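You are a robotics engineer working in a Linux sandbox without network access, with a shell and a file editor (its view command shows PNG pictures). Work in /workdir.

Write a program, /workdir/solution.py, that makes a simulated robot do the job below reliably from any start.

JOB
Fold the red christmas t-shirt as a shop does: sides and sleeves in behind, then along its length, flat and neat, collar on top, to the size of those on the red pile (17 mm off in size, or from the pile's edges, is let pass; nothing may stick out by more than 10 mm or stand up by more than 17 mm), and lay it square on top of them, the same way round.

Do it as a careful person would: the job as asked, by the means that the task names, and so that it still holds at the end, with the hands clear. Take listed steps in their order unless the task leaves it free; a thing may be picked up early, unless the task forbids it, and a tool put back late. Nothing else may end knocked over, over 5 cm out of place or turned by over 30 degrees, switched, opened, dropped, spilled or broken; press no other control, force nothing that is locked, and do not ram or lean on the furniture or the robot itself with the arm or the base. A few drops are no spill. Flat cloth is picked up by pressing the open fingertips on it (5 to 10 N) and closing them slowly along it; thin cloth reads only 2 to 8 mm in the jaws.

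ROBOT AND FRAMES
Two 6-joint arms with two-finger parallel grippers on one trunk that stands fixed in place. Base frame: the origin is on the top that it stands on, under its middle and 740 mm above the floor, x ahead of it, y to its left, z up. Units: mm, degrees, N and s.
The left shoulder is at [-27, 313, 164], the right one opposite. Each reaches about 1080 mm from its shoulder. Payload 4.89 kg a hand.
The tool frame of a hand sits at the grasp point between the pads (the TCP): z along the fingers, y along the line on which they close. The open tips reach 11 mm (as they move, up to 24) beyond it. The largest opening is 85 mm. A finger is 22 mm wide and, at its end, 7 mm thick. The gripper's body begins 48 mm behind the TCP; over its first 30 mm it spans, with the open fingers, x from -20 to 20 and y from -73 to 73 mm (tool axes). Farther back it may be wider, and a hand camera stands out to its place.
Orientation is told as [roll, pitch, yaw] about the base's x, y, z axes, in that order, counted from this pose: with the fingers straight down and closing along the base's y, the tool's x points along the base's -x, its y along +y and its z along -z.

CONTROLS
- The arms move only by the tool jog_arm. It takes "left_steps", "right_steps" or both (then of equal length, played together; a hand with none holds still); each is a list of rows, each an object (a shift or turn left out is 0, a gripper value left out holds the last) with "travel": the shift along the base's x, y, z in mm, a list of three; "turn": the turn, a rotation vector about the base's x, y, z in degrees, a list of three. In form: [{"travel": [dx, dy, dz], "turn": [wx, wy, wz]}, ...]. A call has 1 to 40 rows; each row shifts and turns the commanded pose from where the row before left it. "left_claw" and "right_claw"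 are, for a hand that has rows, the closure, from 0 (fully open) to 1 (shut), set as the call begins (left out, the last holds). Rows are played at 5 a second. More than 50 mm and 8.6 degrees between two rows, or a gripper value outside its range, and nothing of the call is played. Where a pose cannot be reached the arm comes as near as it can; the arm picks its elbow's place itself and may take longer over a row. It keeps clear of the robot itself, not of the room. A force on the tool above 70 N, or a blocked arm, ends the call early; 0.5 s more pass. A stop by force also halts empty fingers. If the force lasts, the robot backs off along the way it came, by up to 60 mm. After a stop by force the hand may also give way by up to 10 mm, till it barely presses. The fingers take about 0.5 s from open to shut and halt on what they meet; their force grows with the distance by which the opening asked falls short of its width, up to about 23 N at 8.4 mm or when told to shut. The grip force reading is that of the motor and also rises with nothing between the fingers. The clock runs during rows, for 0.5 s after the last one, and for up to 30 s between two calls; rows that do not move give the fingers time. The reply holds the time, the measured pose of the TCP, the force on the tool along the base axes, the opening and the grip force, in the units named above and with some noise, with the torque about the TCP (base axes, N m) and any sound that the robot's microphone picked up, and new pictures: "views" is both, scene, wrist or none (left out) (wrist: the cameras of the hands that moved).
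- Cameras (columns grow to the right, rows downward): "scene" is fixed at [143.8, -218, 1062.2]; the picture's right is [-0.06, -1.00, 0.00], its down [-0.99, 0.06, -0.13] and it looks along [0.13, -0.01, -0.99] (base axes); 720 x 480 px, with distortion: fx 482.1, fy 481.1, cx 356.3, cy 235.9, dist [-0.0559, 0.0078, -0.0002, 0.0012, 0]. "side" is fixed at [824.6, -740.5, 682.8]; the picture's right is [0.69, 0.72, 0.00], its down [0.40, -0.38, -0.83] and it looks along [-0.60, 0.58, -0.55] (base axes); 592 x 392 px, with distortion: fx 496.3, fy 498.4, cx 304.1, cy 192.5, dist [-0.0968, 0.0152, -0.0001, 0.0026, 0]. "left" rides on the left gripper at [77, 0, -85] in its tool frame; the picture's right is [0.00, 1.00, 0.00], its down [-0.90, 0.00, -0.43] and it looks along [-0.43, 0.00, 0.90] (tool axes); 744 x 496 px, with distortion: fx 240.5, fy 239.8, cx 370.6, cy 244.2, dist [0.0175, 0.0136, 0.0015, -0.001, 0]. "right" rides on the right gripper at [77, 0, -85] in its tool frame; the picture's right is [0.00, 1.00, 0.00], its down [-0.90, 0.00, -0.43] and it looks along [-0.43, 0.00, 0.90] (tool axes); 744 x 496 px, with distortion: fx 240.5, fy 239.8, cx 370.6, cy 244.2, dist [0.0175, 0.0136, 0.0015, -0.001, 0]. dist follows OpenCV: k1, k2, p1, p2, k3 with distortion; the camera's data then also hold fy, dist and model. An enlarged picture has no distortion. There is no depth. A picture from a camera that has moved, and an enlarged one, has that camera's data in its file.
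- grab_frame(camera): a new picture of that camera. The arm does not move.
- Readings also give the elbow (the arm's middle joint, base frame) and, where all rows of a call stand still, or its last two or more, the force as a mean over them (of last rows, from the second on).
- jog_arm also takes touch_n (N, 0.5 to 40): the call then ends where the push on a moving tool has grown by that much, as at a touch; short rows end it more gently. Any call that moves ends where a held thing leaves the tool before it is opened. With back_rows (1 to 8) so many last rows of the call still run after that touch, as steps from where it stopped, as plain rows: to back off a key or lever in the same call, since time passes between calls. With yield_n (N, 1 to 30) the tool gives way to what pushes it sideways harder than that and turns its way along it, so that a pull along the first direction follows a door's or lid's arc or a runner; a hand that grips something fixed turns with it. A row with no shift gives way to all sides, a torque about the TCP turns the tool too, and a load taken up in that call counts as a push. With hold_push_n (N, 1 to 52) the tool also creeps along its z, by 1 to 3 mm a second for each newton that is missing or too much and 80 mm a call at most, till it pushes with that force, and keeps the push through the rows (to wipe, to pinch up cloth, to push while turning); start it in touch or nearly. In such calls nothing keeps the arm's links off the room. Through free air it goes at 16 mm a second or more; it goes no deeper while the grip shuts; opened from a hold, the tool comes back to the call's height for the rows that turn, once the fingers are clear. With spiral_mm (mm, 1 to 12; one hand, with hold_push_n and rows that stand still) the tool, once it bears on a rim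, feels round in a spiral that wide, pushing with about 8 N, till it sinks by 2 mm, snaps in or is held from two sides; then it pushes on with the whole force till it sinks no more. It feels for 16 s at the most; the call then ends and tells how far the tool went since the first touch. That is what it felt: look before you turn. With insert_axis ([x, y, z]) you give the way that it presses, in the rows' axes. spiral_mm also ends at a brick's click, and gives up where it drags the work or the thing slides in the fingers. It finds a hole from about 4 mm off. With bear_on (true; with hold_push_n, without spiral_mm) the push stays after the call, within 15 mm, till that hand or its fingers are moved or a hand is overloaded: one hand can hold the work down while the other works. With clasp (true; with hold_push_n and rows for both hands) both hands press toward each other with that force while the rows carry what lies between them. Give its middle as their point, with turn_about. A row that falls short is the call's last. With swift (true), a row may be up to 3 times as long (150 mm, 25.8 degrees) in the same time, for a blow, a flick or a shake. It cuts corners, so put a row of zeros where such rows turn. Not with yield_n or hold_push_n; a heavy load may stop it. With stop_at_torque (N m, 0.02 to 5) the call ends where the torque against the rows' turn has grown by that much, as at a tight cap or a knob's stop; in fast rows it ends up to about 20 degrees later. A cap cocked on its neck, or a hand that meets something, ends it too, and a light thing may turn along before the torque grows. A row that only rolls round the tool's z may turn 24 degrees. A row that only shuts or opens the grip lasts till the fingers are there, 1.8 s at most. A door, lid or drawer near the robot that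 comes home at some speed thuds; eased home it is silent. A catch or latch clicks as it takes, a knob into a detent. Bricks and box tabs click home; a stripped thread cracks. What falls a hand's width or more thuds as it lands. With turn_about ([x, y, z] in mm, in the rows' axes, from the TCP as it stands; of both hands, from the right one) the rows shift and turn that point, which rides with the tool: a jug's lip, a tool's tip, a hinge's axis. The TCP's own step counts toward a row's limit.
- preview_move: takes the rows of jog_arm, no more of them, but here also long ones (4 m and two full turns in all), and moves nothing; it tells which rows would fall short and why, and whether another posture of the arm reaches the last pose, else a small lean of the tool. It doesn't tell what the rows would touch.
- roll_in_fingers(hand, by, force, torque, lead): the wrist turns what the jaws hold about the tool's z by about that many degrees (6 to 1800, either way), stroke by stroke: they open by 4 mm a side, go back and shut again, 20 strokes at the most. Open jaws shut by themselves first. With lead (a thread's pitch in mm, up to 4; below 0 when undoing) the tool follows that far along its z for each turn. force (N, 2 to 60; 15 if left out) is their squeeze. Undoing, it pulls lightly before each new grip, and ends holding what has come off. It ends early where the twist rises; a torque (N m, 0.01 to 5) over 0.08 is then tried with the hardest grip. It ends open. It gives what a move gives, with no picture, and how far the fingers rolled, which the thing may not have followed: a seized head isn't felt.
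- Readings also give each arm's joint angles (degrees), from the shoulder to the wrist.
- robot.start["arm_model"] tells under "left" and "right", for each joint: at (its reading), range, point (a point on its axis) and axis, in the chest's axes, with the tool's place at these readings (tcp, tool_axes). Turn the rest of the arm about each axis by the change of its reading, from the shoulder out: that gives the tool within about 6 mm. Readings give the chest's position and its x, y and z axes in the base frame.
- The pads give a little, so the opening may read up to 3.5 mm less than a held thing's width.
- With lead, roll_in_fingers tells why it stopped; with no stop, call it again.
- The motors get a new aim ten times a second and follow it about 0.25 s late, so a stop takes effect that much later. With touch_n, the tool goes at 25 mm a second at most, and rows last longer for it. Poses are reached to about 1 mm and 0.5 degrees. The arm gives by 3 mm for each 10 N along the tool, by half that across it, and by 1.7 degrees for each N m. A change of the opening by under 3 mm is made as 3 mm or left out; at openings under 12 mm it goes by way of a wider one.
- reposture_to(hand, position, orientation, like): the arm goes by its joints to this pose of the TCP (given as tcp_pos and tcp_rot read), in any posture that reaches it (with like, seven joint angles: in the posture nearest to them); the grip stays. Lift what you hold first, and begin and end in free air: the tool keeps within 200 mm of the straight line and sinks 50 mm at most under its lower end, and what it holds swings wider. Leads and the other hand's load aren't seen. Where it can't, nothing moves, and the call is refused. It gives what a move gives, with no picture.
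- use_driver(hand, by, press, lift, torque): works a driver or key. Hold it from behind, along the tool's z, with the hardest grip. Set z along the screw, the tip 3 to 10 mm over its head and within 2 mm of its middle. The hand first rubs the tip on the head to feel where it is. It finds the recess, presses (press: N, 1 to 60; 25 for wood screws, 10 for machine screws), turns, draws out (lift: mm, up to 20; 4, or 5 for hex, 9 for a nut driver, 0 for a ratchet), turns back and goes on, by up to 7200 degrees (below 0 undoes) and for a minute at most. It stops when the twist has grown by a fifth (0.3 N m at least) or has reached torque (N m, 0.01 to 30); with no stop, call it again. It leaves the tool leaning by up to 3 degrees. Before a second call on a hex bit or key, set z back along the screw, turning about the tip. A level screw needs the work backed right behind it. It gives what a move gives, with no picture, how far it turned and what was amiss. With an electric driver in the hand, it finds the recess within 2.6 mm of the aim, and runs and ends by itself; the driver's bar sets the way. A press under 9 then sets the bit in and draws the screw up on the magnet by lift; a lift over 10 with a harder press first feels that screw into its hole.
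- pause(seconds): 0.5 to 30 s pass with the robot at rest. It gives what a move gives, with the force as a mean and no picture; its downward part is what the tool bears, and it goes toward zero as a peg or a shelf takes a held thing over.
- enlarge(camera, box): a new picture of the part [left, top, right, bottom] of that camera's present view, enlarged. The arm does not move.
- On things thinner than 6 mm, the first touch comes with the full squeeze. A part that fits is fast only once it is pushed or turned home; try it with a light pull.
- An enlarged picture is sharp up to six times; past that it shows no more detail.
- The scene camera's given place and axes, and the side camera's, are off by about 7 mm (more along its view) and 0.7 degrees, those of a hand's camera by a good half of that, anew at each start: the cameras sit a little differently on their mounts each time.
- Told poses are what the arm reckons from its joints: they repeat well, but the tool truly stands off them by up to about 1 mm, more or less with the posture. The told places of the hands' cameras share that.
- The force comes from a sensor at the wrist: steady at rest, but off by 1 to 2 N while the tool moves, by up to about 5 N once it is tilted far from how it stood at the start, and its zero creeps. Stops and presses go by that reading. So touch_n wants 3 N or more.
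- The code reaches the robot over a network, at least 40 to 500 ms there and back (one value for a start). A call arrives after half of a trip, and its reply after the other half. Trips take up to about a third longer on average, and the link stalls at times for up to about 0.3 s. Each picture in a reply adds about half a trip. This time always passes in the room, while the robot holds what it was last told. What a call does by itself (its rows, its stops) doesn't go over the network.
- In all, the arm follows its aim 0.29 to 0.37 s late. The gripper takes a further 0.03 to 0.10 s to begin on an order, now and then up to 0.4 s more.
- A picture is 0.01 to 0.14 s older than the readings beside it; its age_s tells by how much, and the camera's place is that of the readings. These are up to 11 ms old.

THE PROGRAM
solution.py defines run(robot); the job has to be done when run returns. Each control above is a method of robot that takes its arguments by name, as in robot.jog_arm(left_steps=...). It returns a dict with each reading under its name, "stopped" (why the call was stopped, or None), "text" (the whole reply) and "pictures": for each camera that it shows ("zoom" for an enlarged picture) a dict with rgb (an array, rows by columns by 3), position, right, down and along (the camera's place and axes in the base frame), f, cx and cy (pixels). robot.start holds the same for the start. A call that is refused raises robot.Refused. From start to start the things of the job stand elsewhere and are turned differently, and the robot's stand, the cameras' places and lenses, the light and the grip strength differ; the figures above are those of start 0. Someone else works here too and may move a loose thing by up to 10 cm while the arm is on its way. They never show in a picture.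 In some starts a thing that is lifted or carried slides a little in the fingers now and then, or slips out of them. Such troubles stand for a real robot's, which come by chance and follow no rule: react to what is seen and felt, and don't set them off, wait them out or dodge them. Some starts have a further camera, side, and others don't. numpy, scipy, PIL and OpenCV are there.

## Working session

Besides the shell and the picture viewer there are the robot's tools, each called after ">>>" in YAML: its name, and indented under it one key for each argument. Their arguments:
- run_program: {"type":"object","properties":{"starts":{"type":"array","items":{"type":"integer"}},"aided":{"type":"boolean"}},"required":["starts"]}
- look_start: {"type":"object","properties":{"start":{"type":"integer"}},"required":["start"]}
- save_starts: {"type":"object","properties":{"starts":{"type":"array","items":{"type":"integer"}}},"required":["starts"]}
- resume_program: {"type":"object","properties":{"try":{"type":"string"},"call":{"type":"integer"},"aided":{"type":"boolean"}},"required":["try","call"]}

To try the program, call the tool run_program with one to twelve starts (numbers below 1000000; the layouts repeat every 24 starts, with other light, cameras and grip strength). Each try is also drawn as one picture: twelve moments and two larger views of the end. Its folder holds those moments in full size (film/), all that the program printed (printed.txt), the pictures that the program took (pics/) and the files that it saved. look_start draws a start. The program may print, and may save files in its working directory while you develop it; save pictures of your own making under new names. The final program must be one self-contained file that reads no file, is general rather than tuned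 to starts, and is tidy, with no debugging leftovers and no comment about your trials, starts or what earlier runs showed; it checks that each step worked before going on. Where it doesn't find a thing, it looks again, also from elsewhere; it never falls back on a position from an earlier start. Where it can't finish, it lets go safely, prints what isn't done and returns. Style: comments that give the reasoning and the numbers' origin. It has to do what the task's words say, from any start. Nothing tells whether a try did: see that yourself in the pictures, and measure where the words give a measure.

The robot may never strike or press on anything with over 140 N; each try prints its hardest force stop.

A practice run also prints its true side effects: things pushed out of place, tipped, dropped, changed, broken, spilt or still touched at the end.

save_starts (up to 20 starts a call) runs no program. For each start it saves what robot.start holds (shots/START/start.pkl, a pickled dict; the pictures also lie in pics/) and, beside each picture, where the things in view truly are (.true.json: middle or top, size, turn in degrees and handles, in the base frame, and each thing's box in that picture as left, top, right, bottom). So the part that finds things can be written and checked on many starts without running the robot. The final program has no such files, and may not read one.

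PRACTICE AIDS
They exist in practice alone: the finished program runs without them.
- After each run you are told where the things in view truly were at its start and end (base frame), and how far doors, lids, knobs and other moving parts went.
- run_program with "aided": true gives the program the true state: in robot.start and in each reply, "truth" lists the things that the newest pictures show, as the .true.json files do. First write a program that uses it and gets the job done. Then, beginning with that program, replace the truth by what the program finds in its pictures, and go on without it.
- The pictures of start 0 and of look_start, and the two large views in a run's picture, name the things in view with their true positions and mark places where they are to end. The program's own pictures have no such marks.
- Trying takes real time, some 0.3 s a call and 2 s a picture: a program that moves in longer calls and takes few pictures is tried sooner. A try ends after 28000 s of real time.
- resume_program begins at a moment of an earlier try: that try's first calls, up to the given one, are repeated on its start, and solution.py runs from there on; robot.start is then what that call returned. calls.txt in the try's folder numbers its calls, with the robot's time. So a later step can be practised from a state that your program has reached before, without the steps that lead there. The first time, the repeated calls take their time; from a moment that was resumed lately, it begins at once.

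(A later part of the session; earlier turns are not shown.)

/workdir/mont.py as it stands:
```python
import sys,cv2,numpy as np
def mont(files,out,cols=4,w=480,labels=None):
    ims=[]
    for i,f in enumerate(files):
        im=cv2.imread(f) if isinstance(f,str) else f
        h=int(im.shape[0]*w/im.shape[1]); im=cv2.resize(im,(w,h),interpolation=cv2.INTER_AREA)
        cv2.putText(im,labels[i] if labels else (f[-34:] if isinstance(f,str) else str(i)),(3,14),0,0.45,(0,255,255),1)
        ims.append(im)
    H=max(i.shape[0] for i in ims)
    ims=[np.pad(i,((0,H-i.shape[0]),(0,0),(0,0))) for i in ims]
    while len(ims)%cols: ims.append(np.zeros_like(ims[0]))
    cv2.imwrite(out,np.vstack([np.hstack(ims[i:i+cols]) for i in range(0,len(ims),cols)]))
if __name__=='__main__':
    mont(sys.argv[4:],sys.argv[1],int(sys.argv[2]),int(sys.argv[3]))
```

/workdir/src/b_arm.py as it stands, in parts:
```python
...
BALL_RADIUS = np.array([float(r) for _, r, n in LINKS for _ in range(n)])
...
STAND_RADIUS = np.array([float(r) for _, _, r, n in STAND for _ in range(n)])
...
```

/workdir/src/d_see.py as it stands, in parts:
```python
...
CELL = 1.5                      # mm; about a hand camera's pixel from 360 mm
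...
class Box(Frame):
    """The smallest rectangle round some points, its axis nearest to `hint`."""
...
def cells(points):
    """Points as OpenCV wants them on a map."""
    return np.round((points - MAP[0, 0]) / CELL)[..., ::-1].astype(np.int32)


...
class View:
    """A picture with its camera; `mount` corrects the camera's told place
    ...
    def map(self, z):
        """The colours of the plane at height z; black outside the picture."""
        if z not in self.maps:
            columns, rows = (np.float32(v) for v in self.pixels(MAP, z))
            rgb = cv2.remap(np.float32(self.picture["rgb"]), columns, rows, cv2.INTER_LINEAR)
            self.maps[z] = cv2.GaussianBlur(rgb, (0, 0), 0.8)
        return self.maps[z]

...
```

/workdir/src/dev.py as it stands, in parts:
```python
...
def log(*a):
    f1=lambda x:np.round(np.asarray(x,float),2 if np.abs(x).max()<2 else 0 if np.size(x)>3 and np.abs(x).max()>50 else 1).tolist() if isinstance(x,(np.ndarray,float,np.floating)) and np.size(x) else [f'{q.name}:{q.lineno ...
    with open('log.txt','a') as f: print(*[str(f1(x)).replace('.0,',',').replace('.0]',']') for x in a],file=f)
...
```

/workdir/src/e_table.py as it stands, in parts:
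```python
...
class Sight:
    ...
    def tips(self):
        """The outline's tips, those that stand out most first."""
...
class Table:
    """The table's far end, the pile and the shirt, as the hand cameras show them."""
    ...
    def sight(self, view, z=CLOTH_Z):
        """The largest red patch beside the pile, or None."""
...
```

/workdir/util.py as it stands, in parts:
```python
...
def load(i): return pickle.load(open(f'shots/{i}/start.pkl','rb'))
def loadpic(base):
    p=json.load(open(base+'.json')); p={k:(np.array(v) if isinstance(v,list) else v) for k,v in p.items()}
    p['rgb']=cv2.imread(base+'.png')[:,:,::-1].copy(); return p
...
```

```bash
cd /workdir && cat src/f_spread.py src/g_fold.py src/h_job.py
```

```text
# ---------------------------------------------------------------------------
# Spreading the shirt: flat, face down, its hem towards the pile's side
# ---------------------------------------------------------------------------

SIDES = np.array([[-1, 1], [1, 1]])


def both(places, z, yaws, lean=(0, 0), give=HOLDING):
    """Waypoints for two hands."""
    return [at(place, height, yaw, lean, give)
            for place, height, yaw in zip(places, np.broadcast_to(z, 2), np.broadcast_to(yaws, 2))]


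def spanning(middle, direction, span):
    """Two places `span` apart, the second in that direction (degrees) from the first."""
    return middle + np.outer((-0.5, 0.5), span * heading(direction))


def closing(direction):
    """The yaw at which the jaws close along a direction."""
    return angle(direction) + 90


class Spreader:
    """A heap is opened in steps. Held up by a tip, its lowest point is another
    corner; laid out between those two, it shows further corners; and laid out
    by the corners of its hem, it comes to lie flat."""

    def __init__(self, table):
        self.table, self.arms = table, table.arms
        self.ends, self.tries = [], 0       # where corners were last let go
        self.layouts = self.find_layouts()

    def spread(self, place):
        for _ in range(8):
            sight = self.table.shirt(place)
            if self.is_ready(sight):
                return sight
            hem, sleeves = self.corners(sight, HEM_CORNER), self.corners(sight, SLEEVE_TIP)
            log("spread", sight.agreement(slice(None)), [c is not None for c in hem + sleeves], sight.print_shows())  # DEV
            self.ends = []
            if all(hem):
                place = self.lay_by_hem(sight, hem)
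            elif all(sleeves):
                place = self.lay_by_sleeves(sight, sleeves)
            else:
                place = self.lay_by_tail(sight)
        raise Trouble("the shirt does not come to lie flat")

    def is_ready(self, sight):
        table, frame = self.table, sight.frame
        on_table = frame(*PATTERN.T)[:, 0] < table.end - 12
        trunk = on_table & ((PATTERN[:, 1] < 220) | (np.abs(PATTERN[:, 0]) < 105))
        log("ready?", sight.agreement(trunk), frame.origin, float(angle(frame.axis)), sight.print_shows())  # DEV
        return (sight.agreement(trunk) > 0.8 and not sight.print_shows() and frame.axis[1] * table.side > 0.9
                and length(frame.origin - self.layouts[1].origin) < 60 and self.can_fold(frame, 70))

    def corners(self, sight, corner):
        """The tips at the pattern's two corners of a kind. A corner counts if
        it lies flat, or if it is one that a hand has just let go."""
        tips = []
        for local in SIDES * corner:
            place = sight.frame(*local)
            out = sight.frame(*unit(local - (0, 200))) - sight.frame.origin
            tip = None
            if sight.agreement(length(PATTERN - local) < 50) > 0.6:
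                tip = sight.farthest(out, place, 25)
            elif sight.agreement(slice(None)) > 0.2:
                for end in self.ends:
                    if length(end - place) < 75:
                        tip = sight.farthest(unit(end - sight.middle), end, 60)
            tips.append(tip if tip and tip[0][0] < self.table.end - 4 else None)
        return tips

    def lay_by_tail(self, sight):
        """Hang the shirt from one tip, trail it over the table, and take its tail too."""
        table, arms = self.table, self.arms
        holder, outwards = int(table.side < 0), table.place(0, 1)
        tips = [tip for tip in sight.tips() if tip[0][0] < table.end - 15]
        x, out = min(380, table.end - 100, table.wall - 180), table.border + 150
        # After a try that led nowhere, another tip is taken first.
        for k in np.roll(np.arange(min(len(tips), 3)), -self.tries):
            tip, inward = tips[k]
            try:
                choice = arms.choose([[at(tip + 14 * inward, z, closing(inward), give=give)]
                                      for z, give in ((0, PINCHING), (130, ALOFT))], 45, [(holder,)])
                break
            except Trouble:
                continue
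        else:
            raise Trouble("no tip of the shirt is in reach")
        self.tries += 1
        log("tip", tip, inward)  # DEV
        arms.pinch(choice, 2)
        yaw = 90 if arms.poses[holder, 3] > 0 else -90
        # The shirt's longest diagonal is 525 mm.
        arms.move({holder: [arms.here(holder, (0, 0, 130), ALOFT)] + [
            at(table.place(x, out + far), z, yaw, give=ALOFT)
            for far, z in ((0, 540), (0, 490), (50, 430), (150, 340), (250, 290))]})
        arms.check_hold()
        tail = table.sight(table.look(table.place(x - 30, out - 20), 280, 1 - holder))
        tail = tail and tail.farthest(-outwards, table.place(x, out), 170)
        if not tail:
            raise Trouble("the shirt's tail is not to be seen")
        tip, inward = tail
        log("tail", tip, inward)  # DEV
        arms.pinch(arms.choose([[at(tip + 12 * inward, 0, closing(inward), give=PINCHING)]], 40, [(1 - holder,)]))
        span = length(arms.poses[0, :3] - arms.poses[1, :3]) - 15
        places = spanning(self.hanging_place(), -90, span)
        yaws = np.floor(arms.poses[:, 3] / 180) * 180 + 90
        arms.move({h: [arms.here(h, (0, 0, 100 * (h != holder)), ALOFT), at(places[h], 380, yaws[h], give=ALOFT)]
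                   for h in (0, 1)})
        return self.lay_towards_robot()

    def lay_by_sleeves(self, sight, sleeves):
        tips, inward = (np.array(v) for v in zip(*sleeves))
        grasps = tips + 12 * inward
        middle, direction, span = grasps.mean(0), angle(grasps[1] - grasps[0]), length(grasps[1] - grasps[0]) - 45
        turn = (-direction) % 180 - 90
        yaws = closing(inward)
        last_yaws = np.floor((yaws + turn) / 180) * 180 + 90
        way = [both(grasps, 0, yaws, give=PINCHING), both(spanning(middle, direction, span), 150, yaws, give=ALOFT)]
        way += [both(spanning(middle + t * (self.hanging_place() - middle), direction + t * turn, span),
                     380, yaws + t * (last_yaws - yaws), give=ALOFT) for t in (0.5, 1)]
        choice = self.arms.choose(way, 40)
        self.arms.pinch(choice)
        self.arms.follow(choice)
        return self.lay_towards_robot()

    def hanging_place(self):
        return self.table.place(min(400, self.table.wall - 130), self.table.border + 195)

    def lay_towards_robot(self):
        """Draw the hanging shirt over the table so that its lower edge lies flat."""
        table, arms = self.table, self.arms
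        span = arms.stretch(540) - 12
        out, yaws = table.border + 195, arms.poses[:, 3]
        far = min(table.end - 45, table.wall - 110, 460)
        # The outer hand has to keep 190 mm from the base of its arm.
        beside = max(BASES[0, 1] - (out + span / 2 - 25), 0)
        near = max(BASES[0, 0] + np.sqrt(max(190 ** 2 - beside ** 2, 0)), 200)
        # Trailing cloth sags so that each mm of height costs about 0.68 mm of
        # its 338 mm. The hands stop pulling where its edge has come to `far`.
        last_z = min((SLEEVE_TIP[1] - (far - near)) / 0.68, 260)
        way = [both(spanning(table.place(x, out), -90, apart), z, yaws, give=ALOFT)
               for x, z, apart in ((far + 50, 365, span), (far + 40, 310, span),
                                   ((far + near) / 2, (310 + last_z) / 2 + 15, span),
                                   (near, last_z, span - 30), (near - 15, 25, min(span - 50, 350)))]
        arms.move(dict(enumerate(zip(*way))))
        arms.check_hold()
        self.ends = list(arms.poses[:, :2].copy())
        arms.release(gap=25)
        return table.place((far + near) / 2 - 20, out)

    def can_fold(self, frame, strain):
        """Whether the hands reach the near side of a shirt that lies there."""
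        near, u = -np.sign(frame.right[0]), np.array([HEM_CORNER[0] - 10, 210])
        way = side_way(frame, pulled(frame, near, SIDE_ROWS, np.full(2, 21)), near, u, self.table.pile.size[0] / 2)
        try:
            return self.arms.choose(way, SIDE_GAP).cost < strain
        except Trouble:
            return False

    def find_layouts(self):
        """Where the shirt shall lie, its hem beside the pile: first with both
        hem corners on the table, then as much farther out as folding needs."""
        table = self.table
        out, layouts = max(table.border + 20, -100), []
        for x in np.arange(min(table.end - 178, table.wall - 280, 330), min(table.wall - 230, 390), 15):
            # The collar touches down far enough out to pass the nearest arm's shoulder.
            layouts.append(Frame(table.place(x, out), table.place(min(x + P["tilt"], 410, table.wall - 195) - x, 455)))
            if self.can_fold(layouts[-1], 30):
                break
        log("layouts", layouts[0].origin, layouts[-1].origin, layouts[-1].axis)  # DEV
        return layouts[0], layouts[-1]

    def lay_by_hem(self, sight, hem):
        table, arms, frame = self.table, self.arms, sight.frame
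        grasps = np.array([tip for tip, _ in hem]) + 10 * frame.axis + np.outer((12, -12), frame.right)
        middle, direction = grasps.mean(0), angle(grasps[1] - grasps[0])
        span = min(length(grasps[1] - grasps[0]), 2 * HEM_CORNER[0] - 24)
        known = sight.print_shows() or sight.agreement(PATTERN[:, 1] > 380) > 0.6
        goal, axis = self.layouts[int(known)].origin, self.layouts[int(known)].axis
        # The collar touches down 470 mm from there and is then drawn 60 mm.
        top, yaw = goal + 470 * axis, closing(frame.axis)
        way_over = frame.axis * 100 + middle

        def way(turn):
            stations = [both(grasps, 0, yaw, give=PINCHING),
                        both(spanning(middle + 50 * frame.axis, direction, span - 20), 150, yaw, give=ALOFT)]
            stations += [both(spanning(way_over + t * (top - way_over), direction + t * turn, span - 20),
                              z, yaw + t * turn, give=ALOFT) for t, z in ((0.25, 400), (0.5, 450), (0.75, 450))]
            stations += [both(spanning(goal + far * axis, direction + turn, span), z, yaw + turn, -lean * P["lean"] * axis, give)
                         for far, z, lean, give in ((470, 440, 1, ALOFT), (470, 395, 1, ALOFT), (340, 340, 1, ALOFT),
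                                                    (170, 190, 0.8, ALOFT), (50, 50, 0.5, ALOFT), (0, 8, 0.3, HOLDING))]
            stations[5] = both(spanning(top, direction + turn, span - 20), 440, yaw + turn, -P["lean"] * axis, ALOFT)
            return stations

        # Drawn with its trunk trailing as it now lies, the shirt keeps its upper
        # face up; after half a turn more it shows the other. A shirt that lies
        # face up is worth more strain to turn over; a hidden face is a guess.
        keep = wrap(angle(axis) - angle(frame.axis))
        worth = 1000 if sight.print_shows() else -1000 if known else 5
        choices = []
        for turn, bonus in ((keep, -worth), (keep - 180, worth), (keep + 180, worth)):
            if abs(turn) < 215:
                try:
                    choice = arms.choose(way(turn), 30)
                    choices.append((choice.cost - bonus, turn, choice))
                except Trouble:
                    continue
        if not choices:
            raise Trouble("the hem is out of reach")
        _, turn, choice = min(choices, key=lambda c: c[0])
        log("hem", float(keep), float(turn), worth, choice.hands, goal, axis)  # DEV
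        arms.pinch(choice)
        arms.follow(choice, 1, 6)
        span = arms.stretch(345) - 8
        poses = choice.poses[6:].copy()
        poses[..., :2] = poses[..., :2].mean(1, keepdims=True) + unit(poses[..., :2] - poses[:, ::-1, :2]) * span / 2
        arms.play(poses, step=35)
        arms.check_hold()
        self.ends = list(arms.poses[:, :2].copy())
        arms.release(-P["hemwipe"] * axis, 25)
        return goal + 210 * axis
# ---------------------------------------------------------------------------
# Folding
# ---------------------------------------------------------------------------

def edge(sight, frame, side, low, high):
    """How far from the frame's middle line the outline runs on one side (+1 or -1), between two w."""
    u, w = frame.local(sight.outline).T
    stations = np.arange(low, high + 1, 8.0)
    return np.array([np.max(side * u[np.abs(w - station) < 4], initial=0) for station in stations])


def ends(sight, frame, u):
    """The least and the greatest w of the outline, at one u."""
    local = frame.local(sight.outline)
    w = local[np.abs(local[:, 0] - u) < 6, 1]
    if len(w) < 2:
        raise Trouble("the shirt has an odd shape")
    return w.min(), w.max()


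SIDE_ROWS, SIDE_GAP = np.array([10.0, 297.0]), 30.0      # the hem's corner and the middle of the cuff


def side_way(frame, goal, side, u, line):
    """The hands' way for a side fold: from u in `frame`, over u = line in `goal`."""
    flap, yaw = u - SIDE_GAP / 2 - line, closing(frame.right)
    last_yaw = yaw + wrap(angle(goal.axis) - angle(frame.axis))
    way = [both(frame(side * u, SIDE_ROWS), 0, yaw, give=PINCHING), both(frame(side * (u + 4), SIDE_ROWS), 14, yaw)]
    return way + [both(goal(side * (line + out * flap + back), SIDE_ROWS), z + up * np.minimum(0.8 * flap, 75), last_yaw)
                  for out, back, z, up in ((1, 0, 14, 0), (0.5, 0, 10, 0.7), (-0.1, 0, 10, 1),
                                           (-0.7, P["back"], 10, 0.5), (-1, P["back"], 9, 0))]


class Folder:
    """Folds the shirt that lies face down, and lays it on the pile."""

    def __init__(self, table):
        self.table, self.arms = table, table.arms

    def fold_sides(self, sight):
        table = self.table
        width = table.pile.size[0] + P["width"]
        near = -int(np.sign(sight.frame.right[0]))
        frame = self.fold_side(sight, sight.frame, near, width / 2, (0, 0))
        sight = table.shirt(frame(-near * 40, 215), 340, "half", frame)
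        frame = self.refit(sight, frame, near)
        beyond = frame(-near * np.array([HEM_CORNER[0] + 10, 222]), SIDE_ROWS)[:, 0] - min(table.end - 8, table.wall - 55)
        if beyond.max() > 12:
            frame = self.slide_in(sight, frame, near, beyond)
            sight = table.shirt(frame(-near * 40, 215), 340, "slid", frame)
            frame = self.refit(sight, frame, near)
        first = np.median(edge(sight, frame, near, 30, 370))
        # Far enough from the arms' bases for the hands to reach the collar later.
        x = min(P["xc"], table.wall - 275)
        pulls = x - frame(0, np.array([10.0, 295.0]))[:, 0]
        frame = self.fold_side(sight, frame, -near, width - first, pulls)
        sight = table.shirt(frame(0, 215), 300, "strip", frame)
        return sight, frame

    def refit(self, sight, expected, near):
        """The shirt's frame after the first fold."""
        if length(sight.frame(0, 215) - expected(0, 215)) > 45 or sight.frame.axis @ expected.axis < 0.95:
            raise Trouble("the first fold has shifted the shirt")
        log("half", sight.frame.local(expected.origin), float(wrap(angle(sight.frame.axis) - angle(expected.axis))), edge(sight, sight.frame, near, 10, 400)[::4])  # DEV
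        return sight.frame

    def slide_in(self, sight, frame, near, beyond):
        """Draw the half-folded shirt towards the robot, till its far sleeve lies on the table."""
        arms, rows = self.arms, np.array([60.0, 310.0])
        u = np.array([edge(sight, frame, near, w, w)[0] for w in rows])
        # The collar's end may gain on the hem till the shirt lies square.
        pulls = np.array([max(beyond[0], beyond[1] - np.ptp(rows) * max(frame.axis[0], 0), 22), max(beyond[1], 22)])
        gap = P["slidegap"]
        inset = 12 if gap else 20
        goal = pulled(frame, near, rows, pulls)
        yaw = closing(frame.right) if gap else closing(frame.axis)
        last_yaw = yaw + wrap(angle(goal.axis) - angle(frame.axis))
        choice = arms.choose([both(frame(near * (u - inset), rows), 0, yaw, give=PINCHING),
                              both(goal(near * (u - inset - gap / 2), rows), 10, last_yaw, give=PINCHING)], gap)
        if gap:
            arms.pinch(choice, 1)
            arms.follow(choice, step=20)
            arms.release(near * 25 * goal.right)
        else:
            arms.press(choice, 1)
            last = choice.poses[-1].copy()
            last[:, 2] = arms.poses[:, 2]
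            arms.play([last], step=12)
        return goal

    def fold_side(self, sight, frame, side, line, pulls):
        """Take the hem corner and the cuff of one side, draw them out by `pulls`
        and turn them over, so that the fold's outside comes to u = line.
        Gives the frame in which the shirt then lies."""
        arms = self.arms
        u = np.array([edge(sight, frame, side, 12, 12)[0] - 10, np.median(edge(sight, frame, side, 281, 313)) - 12])
        u -= np.maximum(frame(side * u, SIDE_ROWS)[:, 0] - (self.table.end - 20), 0)
        # The inner jaw gathers half the opening; a little more pull makes the cloth taut.
        goal = pulled(frame, side, SIDE_ROWS, np.maximum(pulls, SIDE_GAP / 2 + 6))
        log("side", side, float(line), u, np.array(pulls, float), goal.origin, float(angle(goal.axis)))  # DEV
        choice = arms.choose(side_way(frame, goal, side, u, line), SIDE_GAP)
        arms.pinch(choice)
        arms.follow(choice, step=25)
        arms.release(-side * 35 * goal.right)
        return goal

    def fold_length(self, sight, frame):
        """Lay the hem on the shoulders. Gives the frame of the packet: at its
        fold, towards the collar."""
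        table, arms, gap = self.table, self.arms, 34.0
        box = Box(sight.outline, frame.axis)
        frame = Frame(box(0, -box.size[1] / 2), box.axis)
        log("strip", box.size, edge(sight, frame, -1, 10, 400)[::4], edge(sight, frame, 1, 10, 400)[::4], ends(sight, frame, -78), ends(sight, frame, 78))  # DEV
        if abs(box.size[0] - table.pile.size[0]) > P["loose"]:
            raise Trouble("the sides are not folded to the pile's width")
        columns = np.array([-62.0, 62.0])
        hem = np.array([ends(sight, frame, u)[0] for u in columns])
        shoulders = np.mean([ends(sight, frame, u)[1] for u in (-78, 78)])
        held = hem + 12 + gap / 2
        # Drawn towards the pile's side, the collar comes away from the arm's base.
        pull = np.clip(table.side * frame(0, shoulders)[1] - 280, gap / 2 + 8, 110)
        goal = Frame(frame(0, -pull), frame.axis)
        last = shoulders - (held - hem) - P["short"]
        line, flap = (held + last) / 2, (last - held) / 2
        yaw = closing(frame.axis)
        low = table.top + 25 if pull > 40 else 25
        way = [both(frame(columns, hem + 12), 0, yaw, give=PINCHING), both(frame(columns, hem + 16), low, yaw)]
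        way += [both(goal(columns, line + out * flap), z, yaw)
                for out, z in ((-1 + 0.002 * low, low), (-0.4, 115), (0.3, 115), (0.8, 65), (1, 20))]
        choice = arms.choose(way, gap)
        arms.pinch(choice, 2)
        arms.follow(choice, step=30)
        arms.release(P["lenwipe"] * frame.axis)
        return Frame(goal(0, line.mean()), frame.axis)

    def lay_on_pile(self, sight, axis):
        """Take the packet by its corners at the collar, through all its layers,
        so that it hangs closed; then lay it face up on the pile, fold first."""
        table, arms, pile, gap = self.table, self.arms, self.table.pile, P["pgap"]
        box = Box(sight.outline, axis)
        frame = Frame(box(0, -box.size[1] / 2), box.axis)
        columns = np.array([-1, 1]) * (box.size[0] / 2 - P["pin"])
        spans = np.array([ends(sight, frame, u) for u in columns])
        log("packet", box.size, spans, edge(sight, frame, -1, 10, 200)[::4], edge(sight, frame, 1, 10, 200)[::4])  # DEV
        if np.abs(box.size - pile.size).max() > P["loose"]:
            raise Trouble("the packet is not of the pile's size")
        rows = spans[:, 1] - P["pbite"]
        grasps = frame(columns, rows)
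        hang = rows.mean() - gap / 2
        goal = Frame(pile(0, -box.size[1] / 2), pile.axis)
        turn, yaw = wrap(angle(-pile.axis) - angle(frame.axis)), closing(frame.axis)
        direction, span = angle(grasps[1] - grasps[0]), length(grasps[1] - grasps[0])
        over, high = frame(0, 60), table.top + hang + 50
        way = [both(grasps, 0, yaw, give=PINCHING)]
        way += [both(frame(columns, rows - back), z, yaw, give=give)
                for back, z, give in ((20, 60, HOLDING), (90, 180, ALOFT), (rows.mean() - 60, high, ALOFT))]
        way += [both(spanning((over + goal(0, -20)) / 2, direction + turn / 2, span), high, yaw + turn / 2, give=ALOFT)]
        held = rows - gap / 2
        way += [both(goal(-columns, held - hang + w), table.top + z, yaw + turn, give=ALOFT if z > 80 else HOLDING)
                for w, z in ((-P["drag"], hang + 45), (-P["drag"], hang - 5), (0.25 * hang, 0.8 * hang),
                             (0.7 * hang, 0.42 * hang), (hang + P["over"], P["endz"]))]
        choice = arms.choose(way, gap)
        arms.pinch(choice, 4)
        arms.follow(choice, 1, 6, step=35, rest=2)
        side_zoom(arms, "hang", (*goal(0, -20), 170), 200)  # DEV
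        arms.follow(choice, 6, step=25)
        arms.release(P["pwipe"] * pile.axis)


def pulled(frame, side, rows, pulls):
    """The frame after its middle line was drawn to one side by `pulls` at two rows."""
    first, second = frame(side * pulls, rows)
    axis = unit(second - first)
    return Frame(first - rows[0] * axis, axis)
# ---------------------------------------------------------------------------
# The job
# ---------------------------------------------------------------------------

def set_down(table):
    """After trouble: lower whatever is still held beside the pile, and let go."""
    arms = table.arms
    arms.read_back()
    holding = [h for h in arms.holding if arms.reading(h, "finger_gap") >= 0.5]
    if holding and arms.poses[holding, 2].max() > CLEAR:
        shift = table.place(min(300, table.end - 150), table.border + 250) - arms.poses[holding, :2].mean(0)
        try:
            arms.move({h: [arms.here(h, (*shift, max(0, 450 - arms.poses[h, 2])), ALOFT),
                           arms.here(h, (*shift, CLEAR - arms.poses[h, 2]), ALOFT)] for h in holding})
        except Trouble:
            arms.shift({h: (0, 0, CLEAR - arms.poses[h, 2]) for h in holding})
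    arms.release()


def run(robot):
    arms = Arms(robot)
    table = Table(arms)
    spreader, folder = Spreader(table), Folder(table)
    place = table.place(260, 110)
    for _ in range(P["attempts"]):
        try:
            sight = spreader.spread(place)
            sight, frame = folder.fold_sides(sight)
            frame = folder.fold_length(sight, frame)
            table.measure_pile()
            sight = table.shirt(frame(0, 115), 250, "packet")
            side_zoom(arms, "packet", frame(0, 115), 170)  # DEV
            folder.lay_on_pile(sight, frame.axis)
            view = table.look(table.pile.origin + (50, 0), 260)
            snap("final", view, table.top + 20, table.pile.origin, 160, [table.pile.corners()])  # DEV
            side_zoom(arms, "final", table.pile.origin, 170)  # DEV
            return
        except Trouble as why:
            print("Trouble:", why)
            log("TROUBLE", why, traceback.extract_tb(why.__traceback__)[1:][-4:])  # DEV
            set_down(table)
            place = table.place(280, table.border + 220)
```

```bash
cd /workdir; cat coll.py t10.py; ls runs/013_start20 runs/013_start20/pics; head -30 runs/013_start20/calls.txt
```

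```text
"""collect the sights of a run with their truth"""
exec(''.join(open(f'src/{f}.py').read() for f in ('a_head','b_arm','c_move','d_see','e_table')))
import sys,glob,re,pickle,ast
from util import loadpic
out=[]
for d in sorted(glob.glob(f'runs/{sys.argv[1]}_start*')):
    calls=[l.split() for l in open(d+'/calls.txt') if 'grab_frame' in l]; T=None; ends=[]; tb=Table.__new__(Table); kind=''
    for l in open(d+'/log.txt'):
        if l.startswith('end '): tb.end=float(l.split()[1])
        if l.startswith('pile '):
            v=[float(x) for x in re.findall(r'-?[\d.]+',l)]; f=Frame(v[:2],heading(v[2]+90)); tb.pile=Box(f(*(np.array(v[3:5])/2*[[-1,-1],[1,-1],[1,1],[-1,1]]).T),f.axis); tb.top=v[5]
        if l.startswith('    T'): T=np.array([float(x) for x in re.findall(r'-?[\d.]+',l)][:12]).reshape(4,3)
        m=re.match(r'\s+(\S+) ([\d.]+) \| (\[.*?\]) F\S+ ([\d.]+)\S+ \| (\[.*?\]) F\S+ ([\d.]+)',l)
        if m:
            t=float(m[2]); poses=np.array([ast.literal_eval(m[3]),ast.literal_eval(m[5])],float); gaps=float(m[4]),float(m[6])
            if m[1].endswith('release'): ends=list(poses[:,:2]); kind=m[1]
        if l.startswith('snap') and l.split()[2]=='shirt':
            c=next(c for c in calls if float(c[1])>=t); pic=loadpic(glob.glob(f'{d}/pics/{int(c[0]):03d}_*.png')[0][:-4])
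            balls=np.concatenate([arm_shape(h,poses[h],gaps[h])[0] for h in (0,1)]+[STAND_BALLS])
            out.append(dict(name=d.split('start')[1]+'_'+l.split()[1],pic=pic,balls=balls,end=tb.end,pile=(tb.pile.corners(),tb.pile.axis),top=tb.top,ends=ends,kind=kind,T=T))
pickle.dump(out,open(f'v/sights{sys.argv[1]}.pkl','wb')); print(len(out))
exec(''.join(open(f'src/{f}.py').read() for f in ('a_head','b_arm','c_move','d_see','e_table','f_spread')))
import sys,pickle
from mont import mont
def crop(im,c,half=300):
    j,i=cells(np.array(c)); h=int(half/CELL); im=np.pad(im,((h,h),(h,h),(0,0)))
    return np.ascontiguousarray(im[i:i+2*h,j:j+2*h][::-1,::-1,::-1])
ims=[];L=[]
for d in pickle.load(open(f'v/sights{sys.argv[1]}.pkl','rb')):
    if not d['ends'] or (sys.argv[2:] and d['name'] not in sys.argv[2:]): continue
    tb=Table.__new__(Table); tb.end,tb.top,tb.pile=d['end'],d['top'],Box(*d['pile'])
    s=tb.sight(View(d['pic'],np.zeros(6),d['balls'],.8*np.r_[BALL_RADIUS,BALL_RADIUS,STAND_RADIUS]))
    sp=Spreader.__new__(Spreader); sp.table=tb; sp.ends=d['ends']
    s.fit((np.mean(d['ends'],0)[0]+25 if 'towards' in d['kind'] else -999,tb.end))
    C=sp.corners(s,HEM_CORNER)+sp.corners(s,SLEEVE_TIP); T=d['T'][:,:2]
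    im=np.uint8(s.view.map(3)).copy(); P_=lambda p:tuple(map(int,cells(np.array(p))))
    for p,e in zip(s.frame(*PATTERN.T),s.off): cv2.circle(im,P_(p),1,(0,255,0) if e<9 else (0,0,255),-1)
    for k,p in enumerate(T): cv2.circle(im,P_(p),5,(255,255,0) if k<2 else (0,255,255),-1)
    err=[]
    for k,c in enumerate(C):
        if c: cv2.circle(im,P_(c[0]),11,(255,255,0) if k<2 else (0,255,255),2)
        err.append('%d'%length(T[k//2*2:][:2]-c[0]).min() if c else '-')
    o=s.outline; ims.append(crop(im,(o.min(0)+o.max(0))/2,300)); L.append(f"{d['name']} {s.agreement(slice(None)):.2f} {' '.join(err)}")
mont(ims,'v/m.png',10,196,L)
runs/013_start20:
calls.txt
film
film.png
log.txt
pics
printed.txt
s01_pile.png
s02_shirt.png
s03_shirt.png
s04_shirt.png
s05_shirt.png
s06_shirt.png
s07_half.png
s08_strip.png
s09_pile.png
s10_packet.png
s11_zpacket.png
s12_zhang.png
s13_final.png
s14_zfinal.png
solution.py

runs/013_start20/pics:
000_left.json
000_left.png
000_right.json
000_right.png
000_scene.json
000_scene.png
000_side.json
000_side.png
003_left.json
003_left.png
005_right.json
005_right.png
008_left.json
008_left.png
010_left.json
010_left.png
013_left.json
013_left.png
015_left.json
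015_left.png
018_right.json
018_right.png
020_right.json
020_right.png
023_right.json
023_right.png
025_right.json
025_right.png
028_right.json
028_right.png
031_left.json
031_left.png
033_left.json
033_left.png
040_right.json
040_right.png
051_left.json
051_left.png
058_right.json
058_right.png
069_left.json
069_left.png
078_right.json
078_right.png
088_left.json
088_left.png
099_left.json
099_left.png
109_left.json
109_left.png
118_left.json
118_left.png
128_right.json
128_right.png
130_left.json
130_left.png
131_zoom.json
131_zoom.png
138_zoom.json
138_zoom.png
144_right.json
144_right.png
145_zoom.json
145_zoom.png
1 7.4 s jog_arm
2 7.5 s grab_frame
3 11.9 s jog_arm
4 12.0 s grab_frame
5 16.6 s jog_arm
6 16.6 s grab_frame
7 18.8 s jog_arm
8 18.9 s grab_frame
9 22.9 s jog_arm
10 22.9 s grab_frame
11 27.3 s jog_arm
12 27.4 s grab_frame
13 32.4 s jog_arm
14 32.5 s grab_frame
15 35.2 s jog_arm
16 35.2 s grab_frame
17 39.5 s jog_arm
18 39.6 s grab_frame
19 43.9 s jog_arm
20 44.0 s grab_frame
21 48.2 s jog_arm
22 48.3 s grab_frame
23 54.2 s jog_arm
24 54.3 s grab_frame
25 55.9 s jog_arm
26 56.0 s grab_frame
27 60.1 s jog_arm
28 61.8 s jog_arm
29 67.5 s jog_arm
30 70.8 s jog_arm
```

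```bash
cd /workdir && python3 - <<'E'
s=open('coll.py').read()
s=s.replace("c=next(c for c in calls if float(c[1])>=t); pic=loadpic(glob.glob(f'{d}/pics/{int(c[0]):03d}_*.png')[0][:-4])",
"c=next(k for k,c in enumerate(calls) if float(c[1])>=t); pic=loadpic(sorted(f for f in glob.glob(f'{d}/pics/*t.png') if '/000_' not in f)[c][:-4])")
open('coll.py','w').write(s)
E
python3 coll.py 013 && time python3 t10.py 013
```

```text
67
real	0m7.182s
user	0m13.484s
sys	0m0.291s
```

View /workdir/v/m.png

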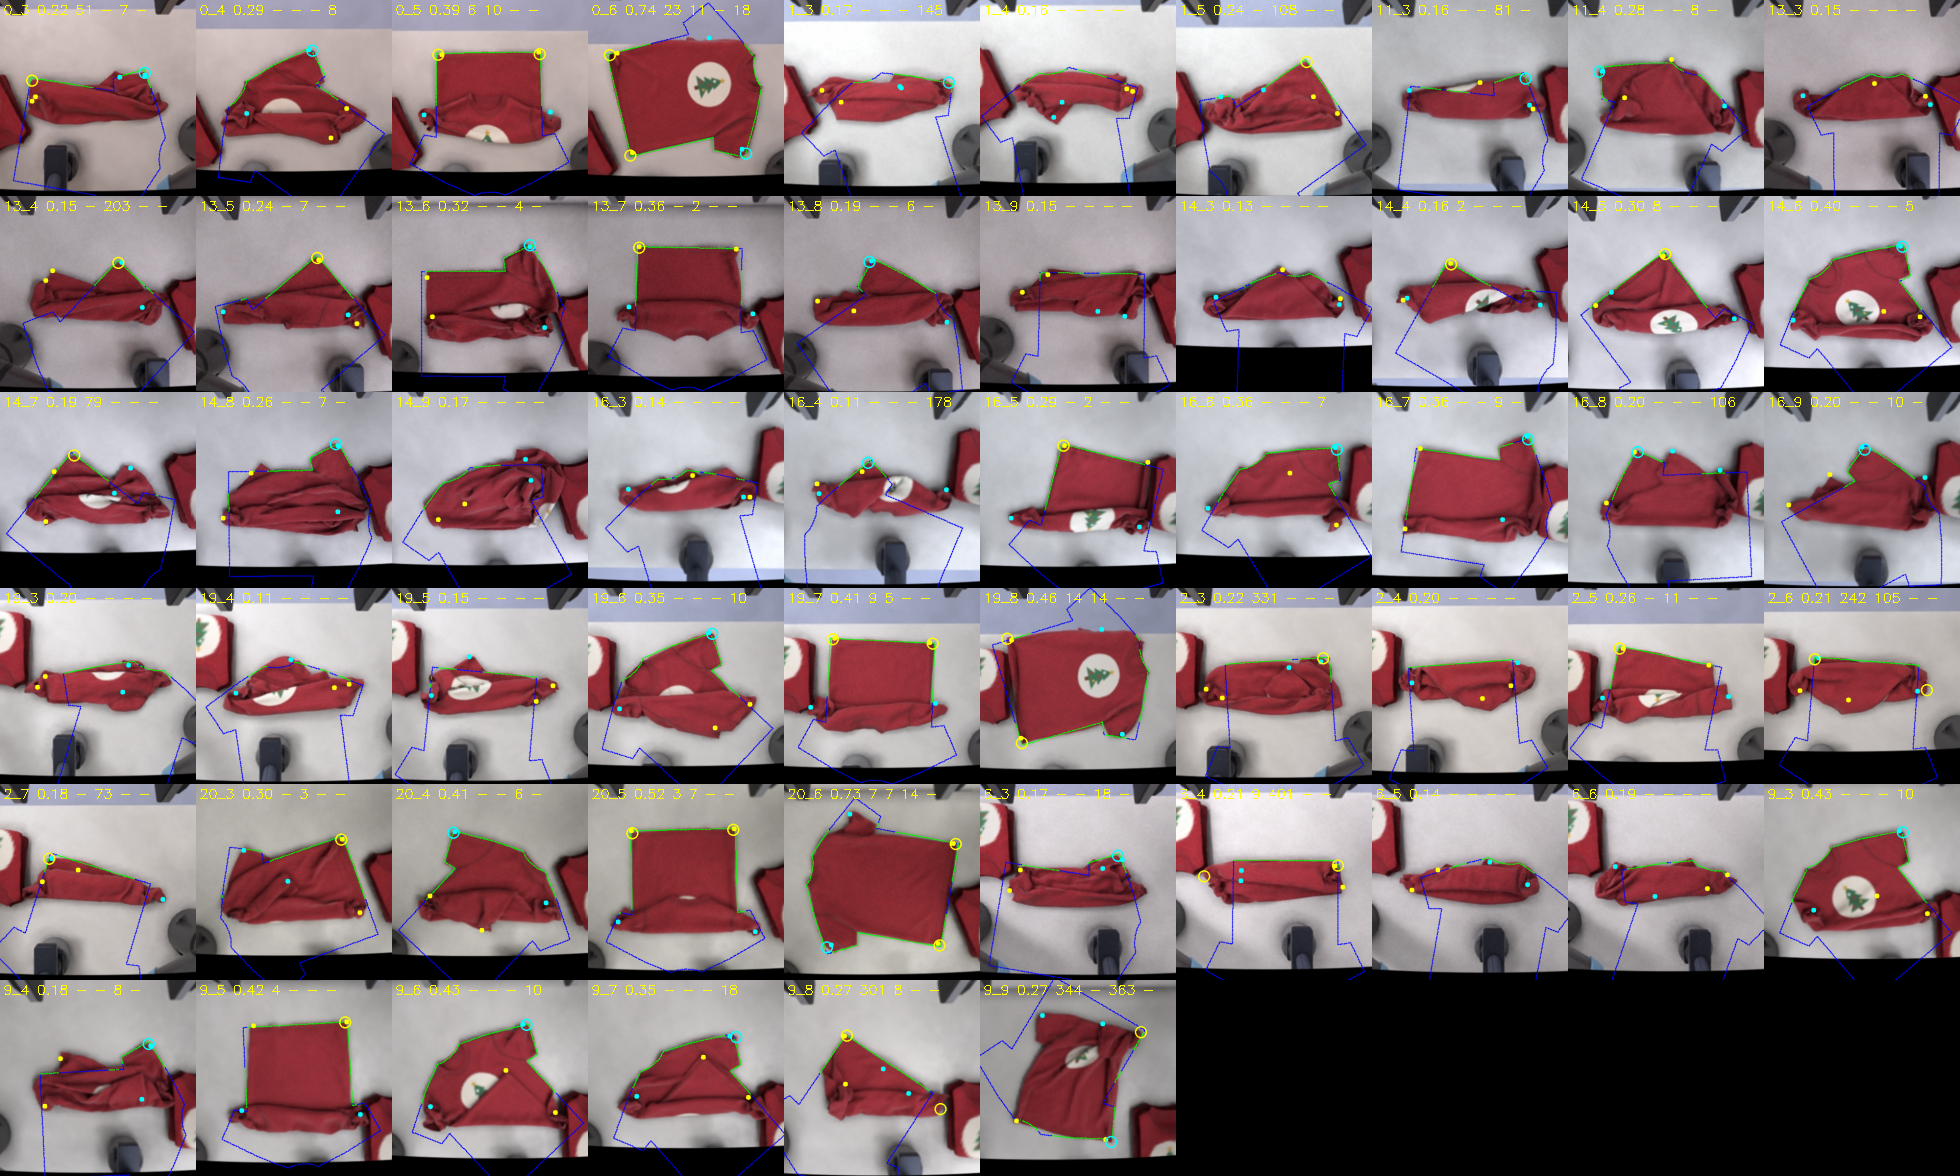

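```bash
cd /workdir && cat > t11.py <<'E'
import sys,glob,re,ast,numpy as np
for d in sorted(glob.glob(f'runs/{sys.argv[1]}_start*')):
    pend=None; g=None; T0=None; pin=[]
    for l in open(d+'/log.txt'):
        m=re.match(r'\s+(\S+) ([\d.]+) \| (\[.*?\]) F\S+ ([\d.]+)\S+ \| (\[.*?\]) F\S+ ([\d.]+)',l)
        if m:
            poses=np.array([ast.literal_eval(m[3]),ast.literal_eval(m[5])],float); gaps=float(m[4]),float(m[6])
            if 'stretch' in m[1]: g=gaps; span=np.hypot(*(poses[0,:2]-poses[1,:2]))
            if m[1].endswith('pinch'): pin.append(m[1].split('/')[0][7:])
            if m[1].endswith('release') and g: pend=poses[:,:2],g,span,pin; pin=[]; g=None
        if l.startswith('    T') and pend:
            T=np.array([float(x) for x in re.findall(r'-?[\d.]+',l)][:12]).reshape(4,3)[:,:2]
            print(d[9:],pend[3][:1],'span %d'%pend[2],*[f"| {pend[1][h]} "+' '.join('HHSS'[k]+'%d'%np.hypot(*(T[k]-pend[0][h])) for k in range(4) if np.hypot(*(T[k]-pend[0][h]))<110).ljust(14) for h in (0,1)]); pend=None
E
python3 t11.py 013
```

```text
start0 ['tail'] span 540 | 3.6 H36 H20        | 3.6 S67           
start0 ['tail'] span 540 | 2.9 S36            | 4.0 H79 H21       
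start0 ['tail'] span 540 | 3.2 S19            | 3.2 S16           
start0 ['hem'] span 345 | 3.2 H7             | 4.3 H4            
start1 ['tail'] span 540 | 3.3 H50 H32        | 2.0               
start1 ['tail'] span 540 | 4.0 S109           | 4.3 H10 H8        
start1 ['tail'] span 540 | 3.3 S53            | 3.3 H63 H39       
start11 ['tail'] span 540 | 2.8 S39            | 3.6 H9 S7         
start11 ['tail'] span 540 | 3.6 H44            | 2.8 S19           
start13 ['tail'] span 540 | 4.3 S5             | 4.0 H6 S34        
start13 ['tail'] span 540 | 3.6 H96 H43        | 3.1 S50           
start13 ['tail'] span 540 | 2.4 S62            | 2.9 H46 S21       
start13 ['tail'] span 540 | 2.4 H15            | 2.9 S21           
start13 ['tail'] span 540 | 2.9 S16            | 2.9 S15           
start13 ['tail'] span 540 | 3.6 H85 H11        | 1.9 S58           
start13 ['tail'] span 540 | 3.6 H93 H5         | 3.1 S80           
start13 ['hem'] span 344 | 2.9 H91 H18 S59    | 4.0 S87           
start14 ['tail'] span 540 | 4.9 S3             | 3.2 H17 S33       
start14 ['tail'] span 540 | 3.2 H12 S0         | 4.0 S36           
start14 ['tail'] span 540 | 3.2 H65 S74        | 3.6 S41           
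start14 ['tail'] span 540 | 3.2 S8             | 4.0 H102 H11      
start14 ['tail'] span 540 | 2.3 H40            | 2.9               
start14 ['tail'] span 540 | 2.3 H38            | 2.0 S43           
start14 ['tail'] span 540 | 2.3 H11 H87        | 2.0               
start14 ['tail'] span 540 | 2.9 S42            | 4.3 H26           
start16 ['tail'] span 540 | 5.2 S4             | 3.1 H10 S18       
start16 ['tail'] span 540 | 2.9 H19 S8         | 3.1 S17           
start16 ['tail'] span 540 | 2.9 S31            | 5.2 S18           
start16 ['tail'] span 540 | 3.1 S10            | 3.9 H42           
start16 ['tail'] span 540 | 2.9 H15            | 2.1 S70           
start16 ['tail'] span 540 | 3.1 H9             | 2.9               
start16 ['tail'] span 540 | 3.6 H38            | 3.1 S85           
start16 ['tail'] span 540 | 2.1 S92            | 3.1 H76 H36       
start19 ['tail'] span 540 | 4.1 H35 H15        | 2.0 S93 S86       
start19 ['tail'] span 540 | 2.7 S19            | 2.7 H64 H28       
start19 ['tail'] span 540 | 2.7 S5             | 4.1 H22 H48       
start19 ['tail'] span 540 | 3.6 S11            | 3.2 H87 H27       
start19 ['tail'] span 540 | 3.6 S33            | 2.4 S13           
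start19 ['hem'] span 345 | 4.1 H12            | 3.6 H18           
start19 ['hem'] span 344 | 3.2 H16 S47        | 3.2 H20 S81       
start2 ['tail'] span 540 | 3.2 H43 H10        | 3.6 S89           
start2 ['tail'] span 540 | 2.5 S12            | 2.9 H40 S67       
start2 ['tail'] span 540 | 2.9 S12            | 2.5 S27           
start2 ['tail'] span 540 | 2.9 H4 S107        | 3.2 S21           
start2 ['tail'] span 540 | 3.6 H25 S101       | 4.0 S45           
start20 ['tail'] span 540 | 4.0                | 3.6 H19           
start20 ['tail'] span 540 | 3.6 H14            | 2.4 S11           
start20 ['tail'] span 540 | 2.4 S15            | 2.8 S9            
start20 ['hem'] span 345 | 2.8 H13            | 2.8 H13           
start6 ['tail'] span 540 | 3.6 H47 H27        | 3.6 S78 S102      
start6 ['tail'] span 540 | 3.2 S66 S73        | 3.2 H47 H55       
start6 ['tail'] span 540 | 2.1 H95 H24        | 3.2 S16           
start6 ['tail'] span 540 | 3.2 S43            | 4.0 H57 H17       
start9 ['tail'] span 540 | 4.4 S2             | 2.8 H7            
start9 ['tail'] span 540 | 3.2 H108 H23       | 2.3 S63           
start9 ['tail'] span 540 | 3.7 S11            | 3.2 S11           
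start9 ['tail'] span 540 | 3.2 S33            | 2.3 H5            
start9 ['tail'] span 540 | 2.8 S15            | 2.3 H11           
start9 ['tail'] span 540 | 3.9 H55            | 2.3 S77           
start9 ['hem'] span 345 | 3.7 H7             | 3.7 S94           
start9 ['tail'] span 540 | 2.8 S57            | 2.8 H15           
```

```bash
cd /workdir && python3 - <<'E'
exec(''.join(open(f'src/{f}.py').read() for f in ('a_head','b_arm','c_move','d_see','e_table','f_spread')))
import sys,pickle
from mont import mont
def crop(im,c,half=300):
    j,i=cells(np.array(c)); h=int(half/CELL); im=np.pad(im,((h,h),(h,h),(0,0)))
    return np.ascontiguousarray(im[i:i+2*h,j:j+2*h][::-1,::-1,::-1])
ims=[];L=[]
for d in pickle.load(open(f'v/sights013.pkl','rb')):
    if d['ends']: continue
    tb=Table.__new__(Table); tb.end,tb.top,tb.pile=d['end'],d['top'],Box(*d['pile'])
    s=tb.sight(View(d['pic'],np.zeros(6),d['balls'],.8*np.r_[BALL_RADIUS,BALL_RADIUS,STAND_RADIUS]))
    T=d['T'][:,:2]
    im=np.uint8(np.clip(s.view.map(3)*1.2,0,255)).copy(); P_=lambda p:tuple(map(int,cells(np.array(p))))
    for k,p in enumerate(T): cv2.circle(im,P_(p),3,(255,255,0) if k<2 else (0,255,255),-1)
    for k,(p,v) in enumerate(s.tips()[:4]): cv2.circle(im,P_(p),4+2*k,(0,255,0),1)
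    o=s.outline; ims.append(crop(im,(o.min(0)+o.max(0))/2,220)); L.append(f"{d['name']} z {d['T'][:,2]}")
mont(ims,'v/m.png',5,360,L)
E
```

```text
(no output)
```

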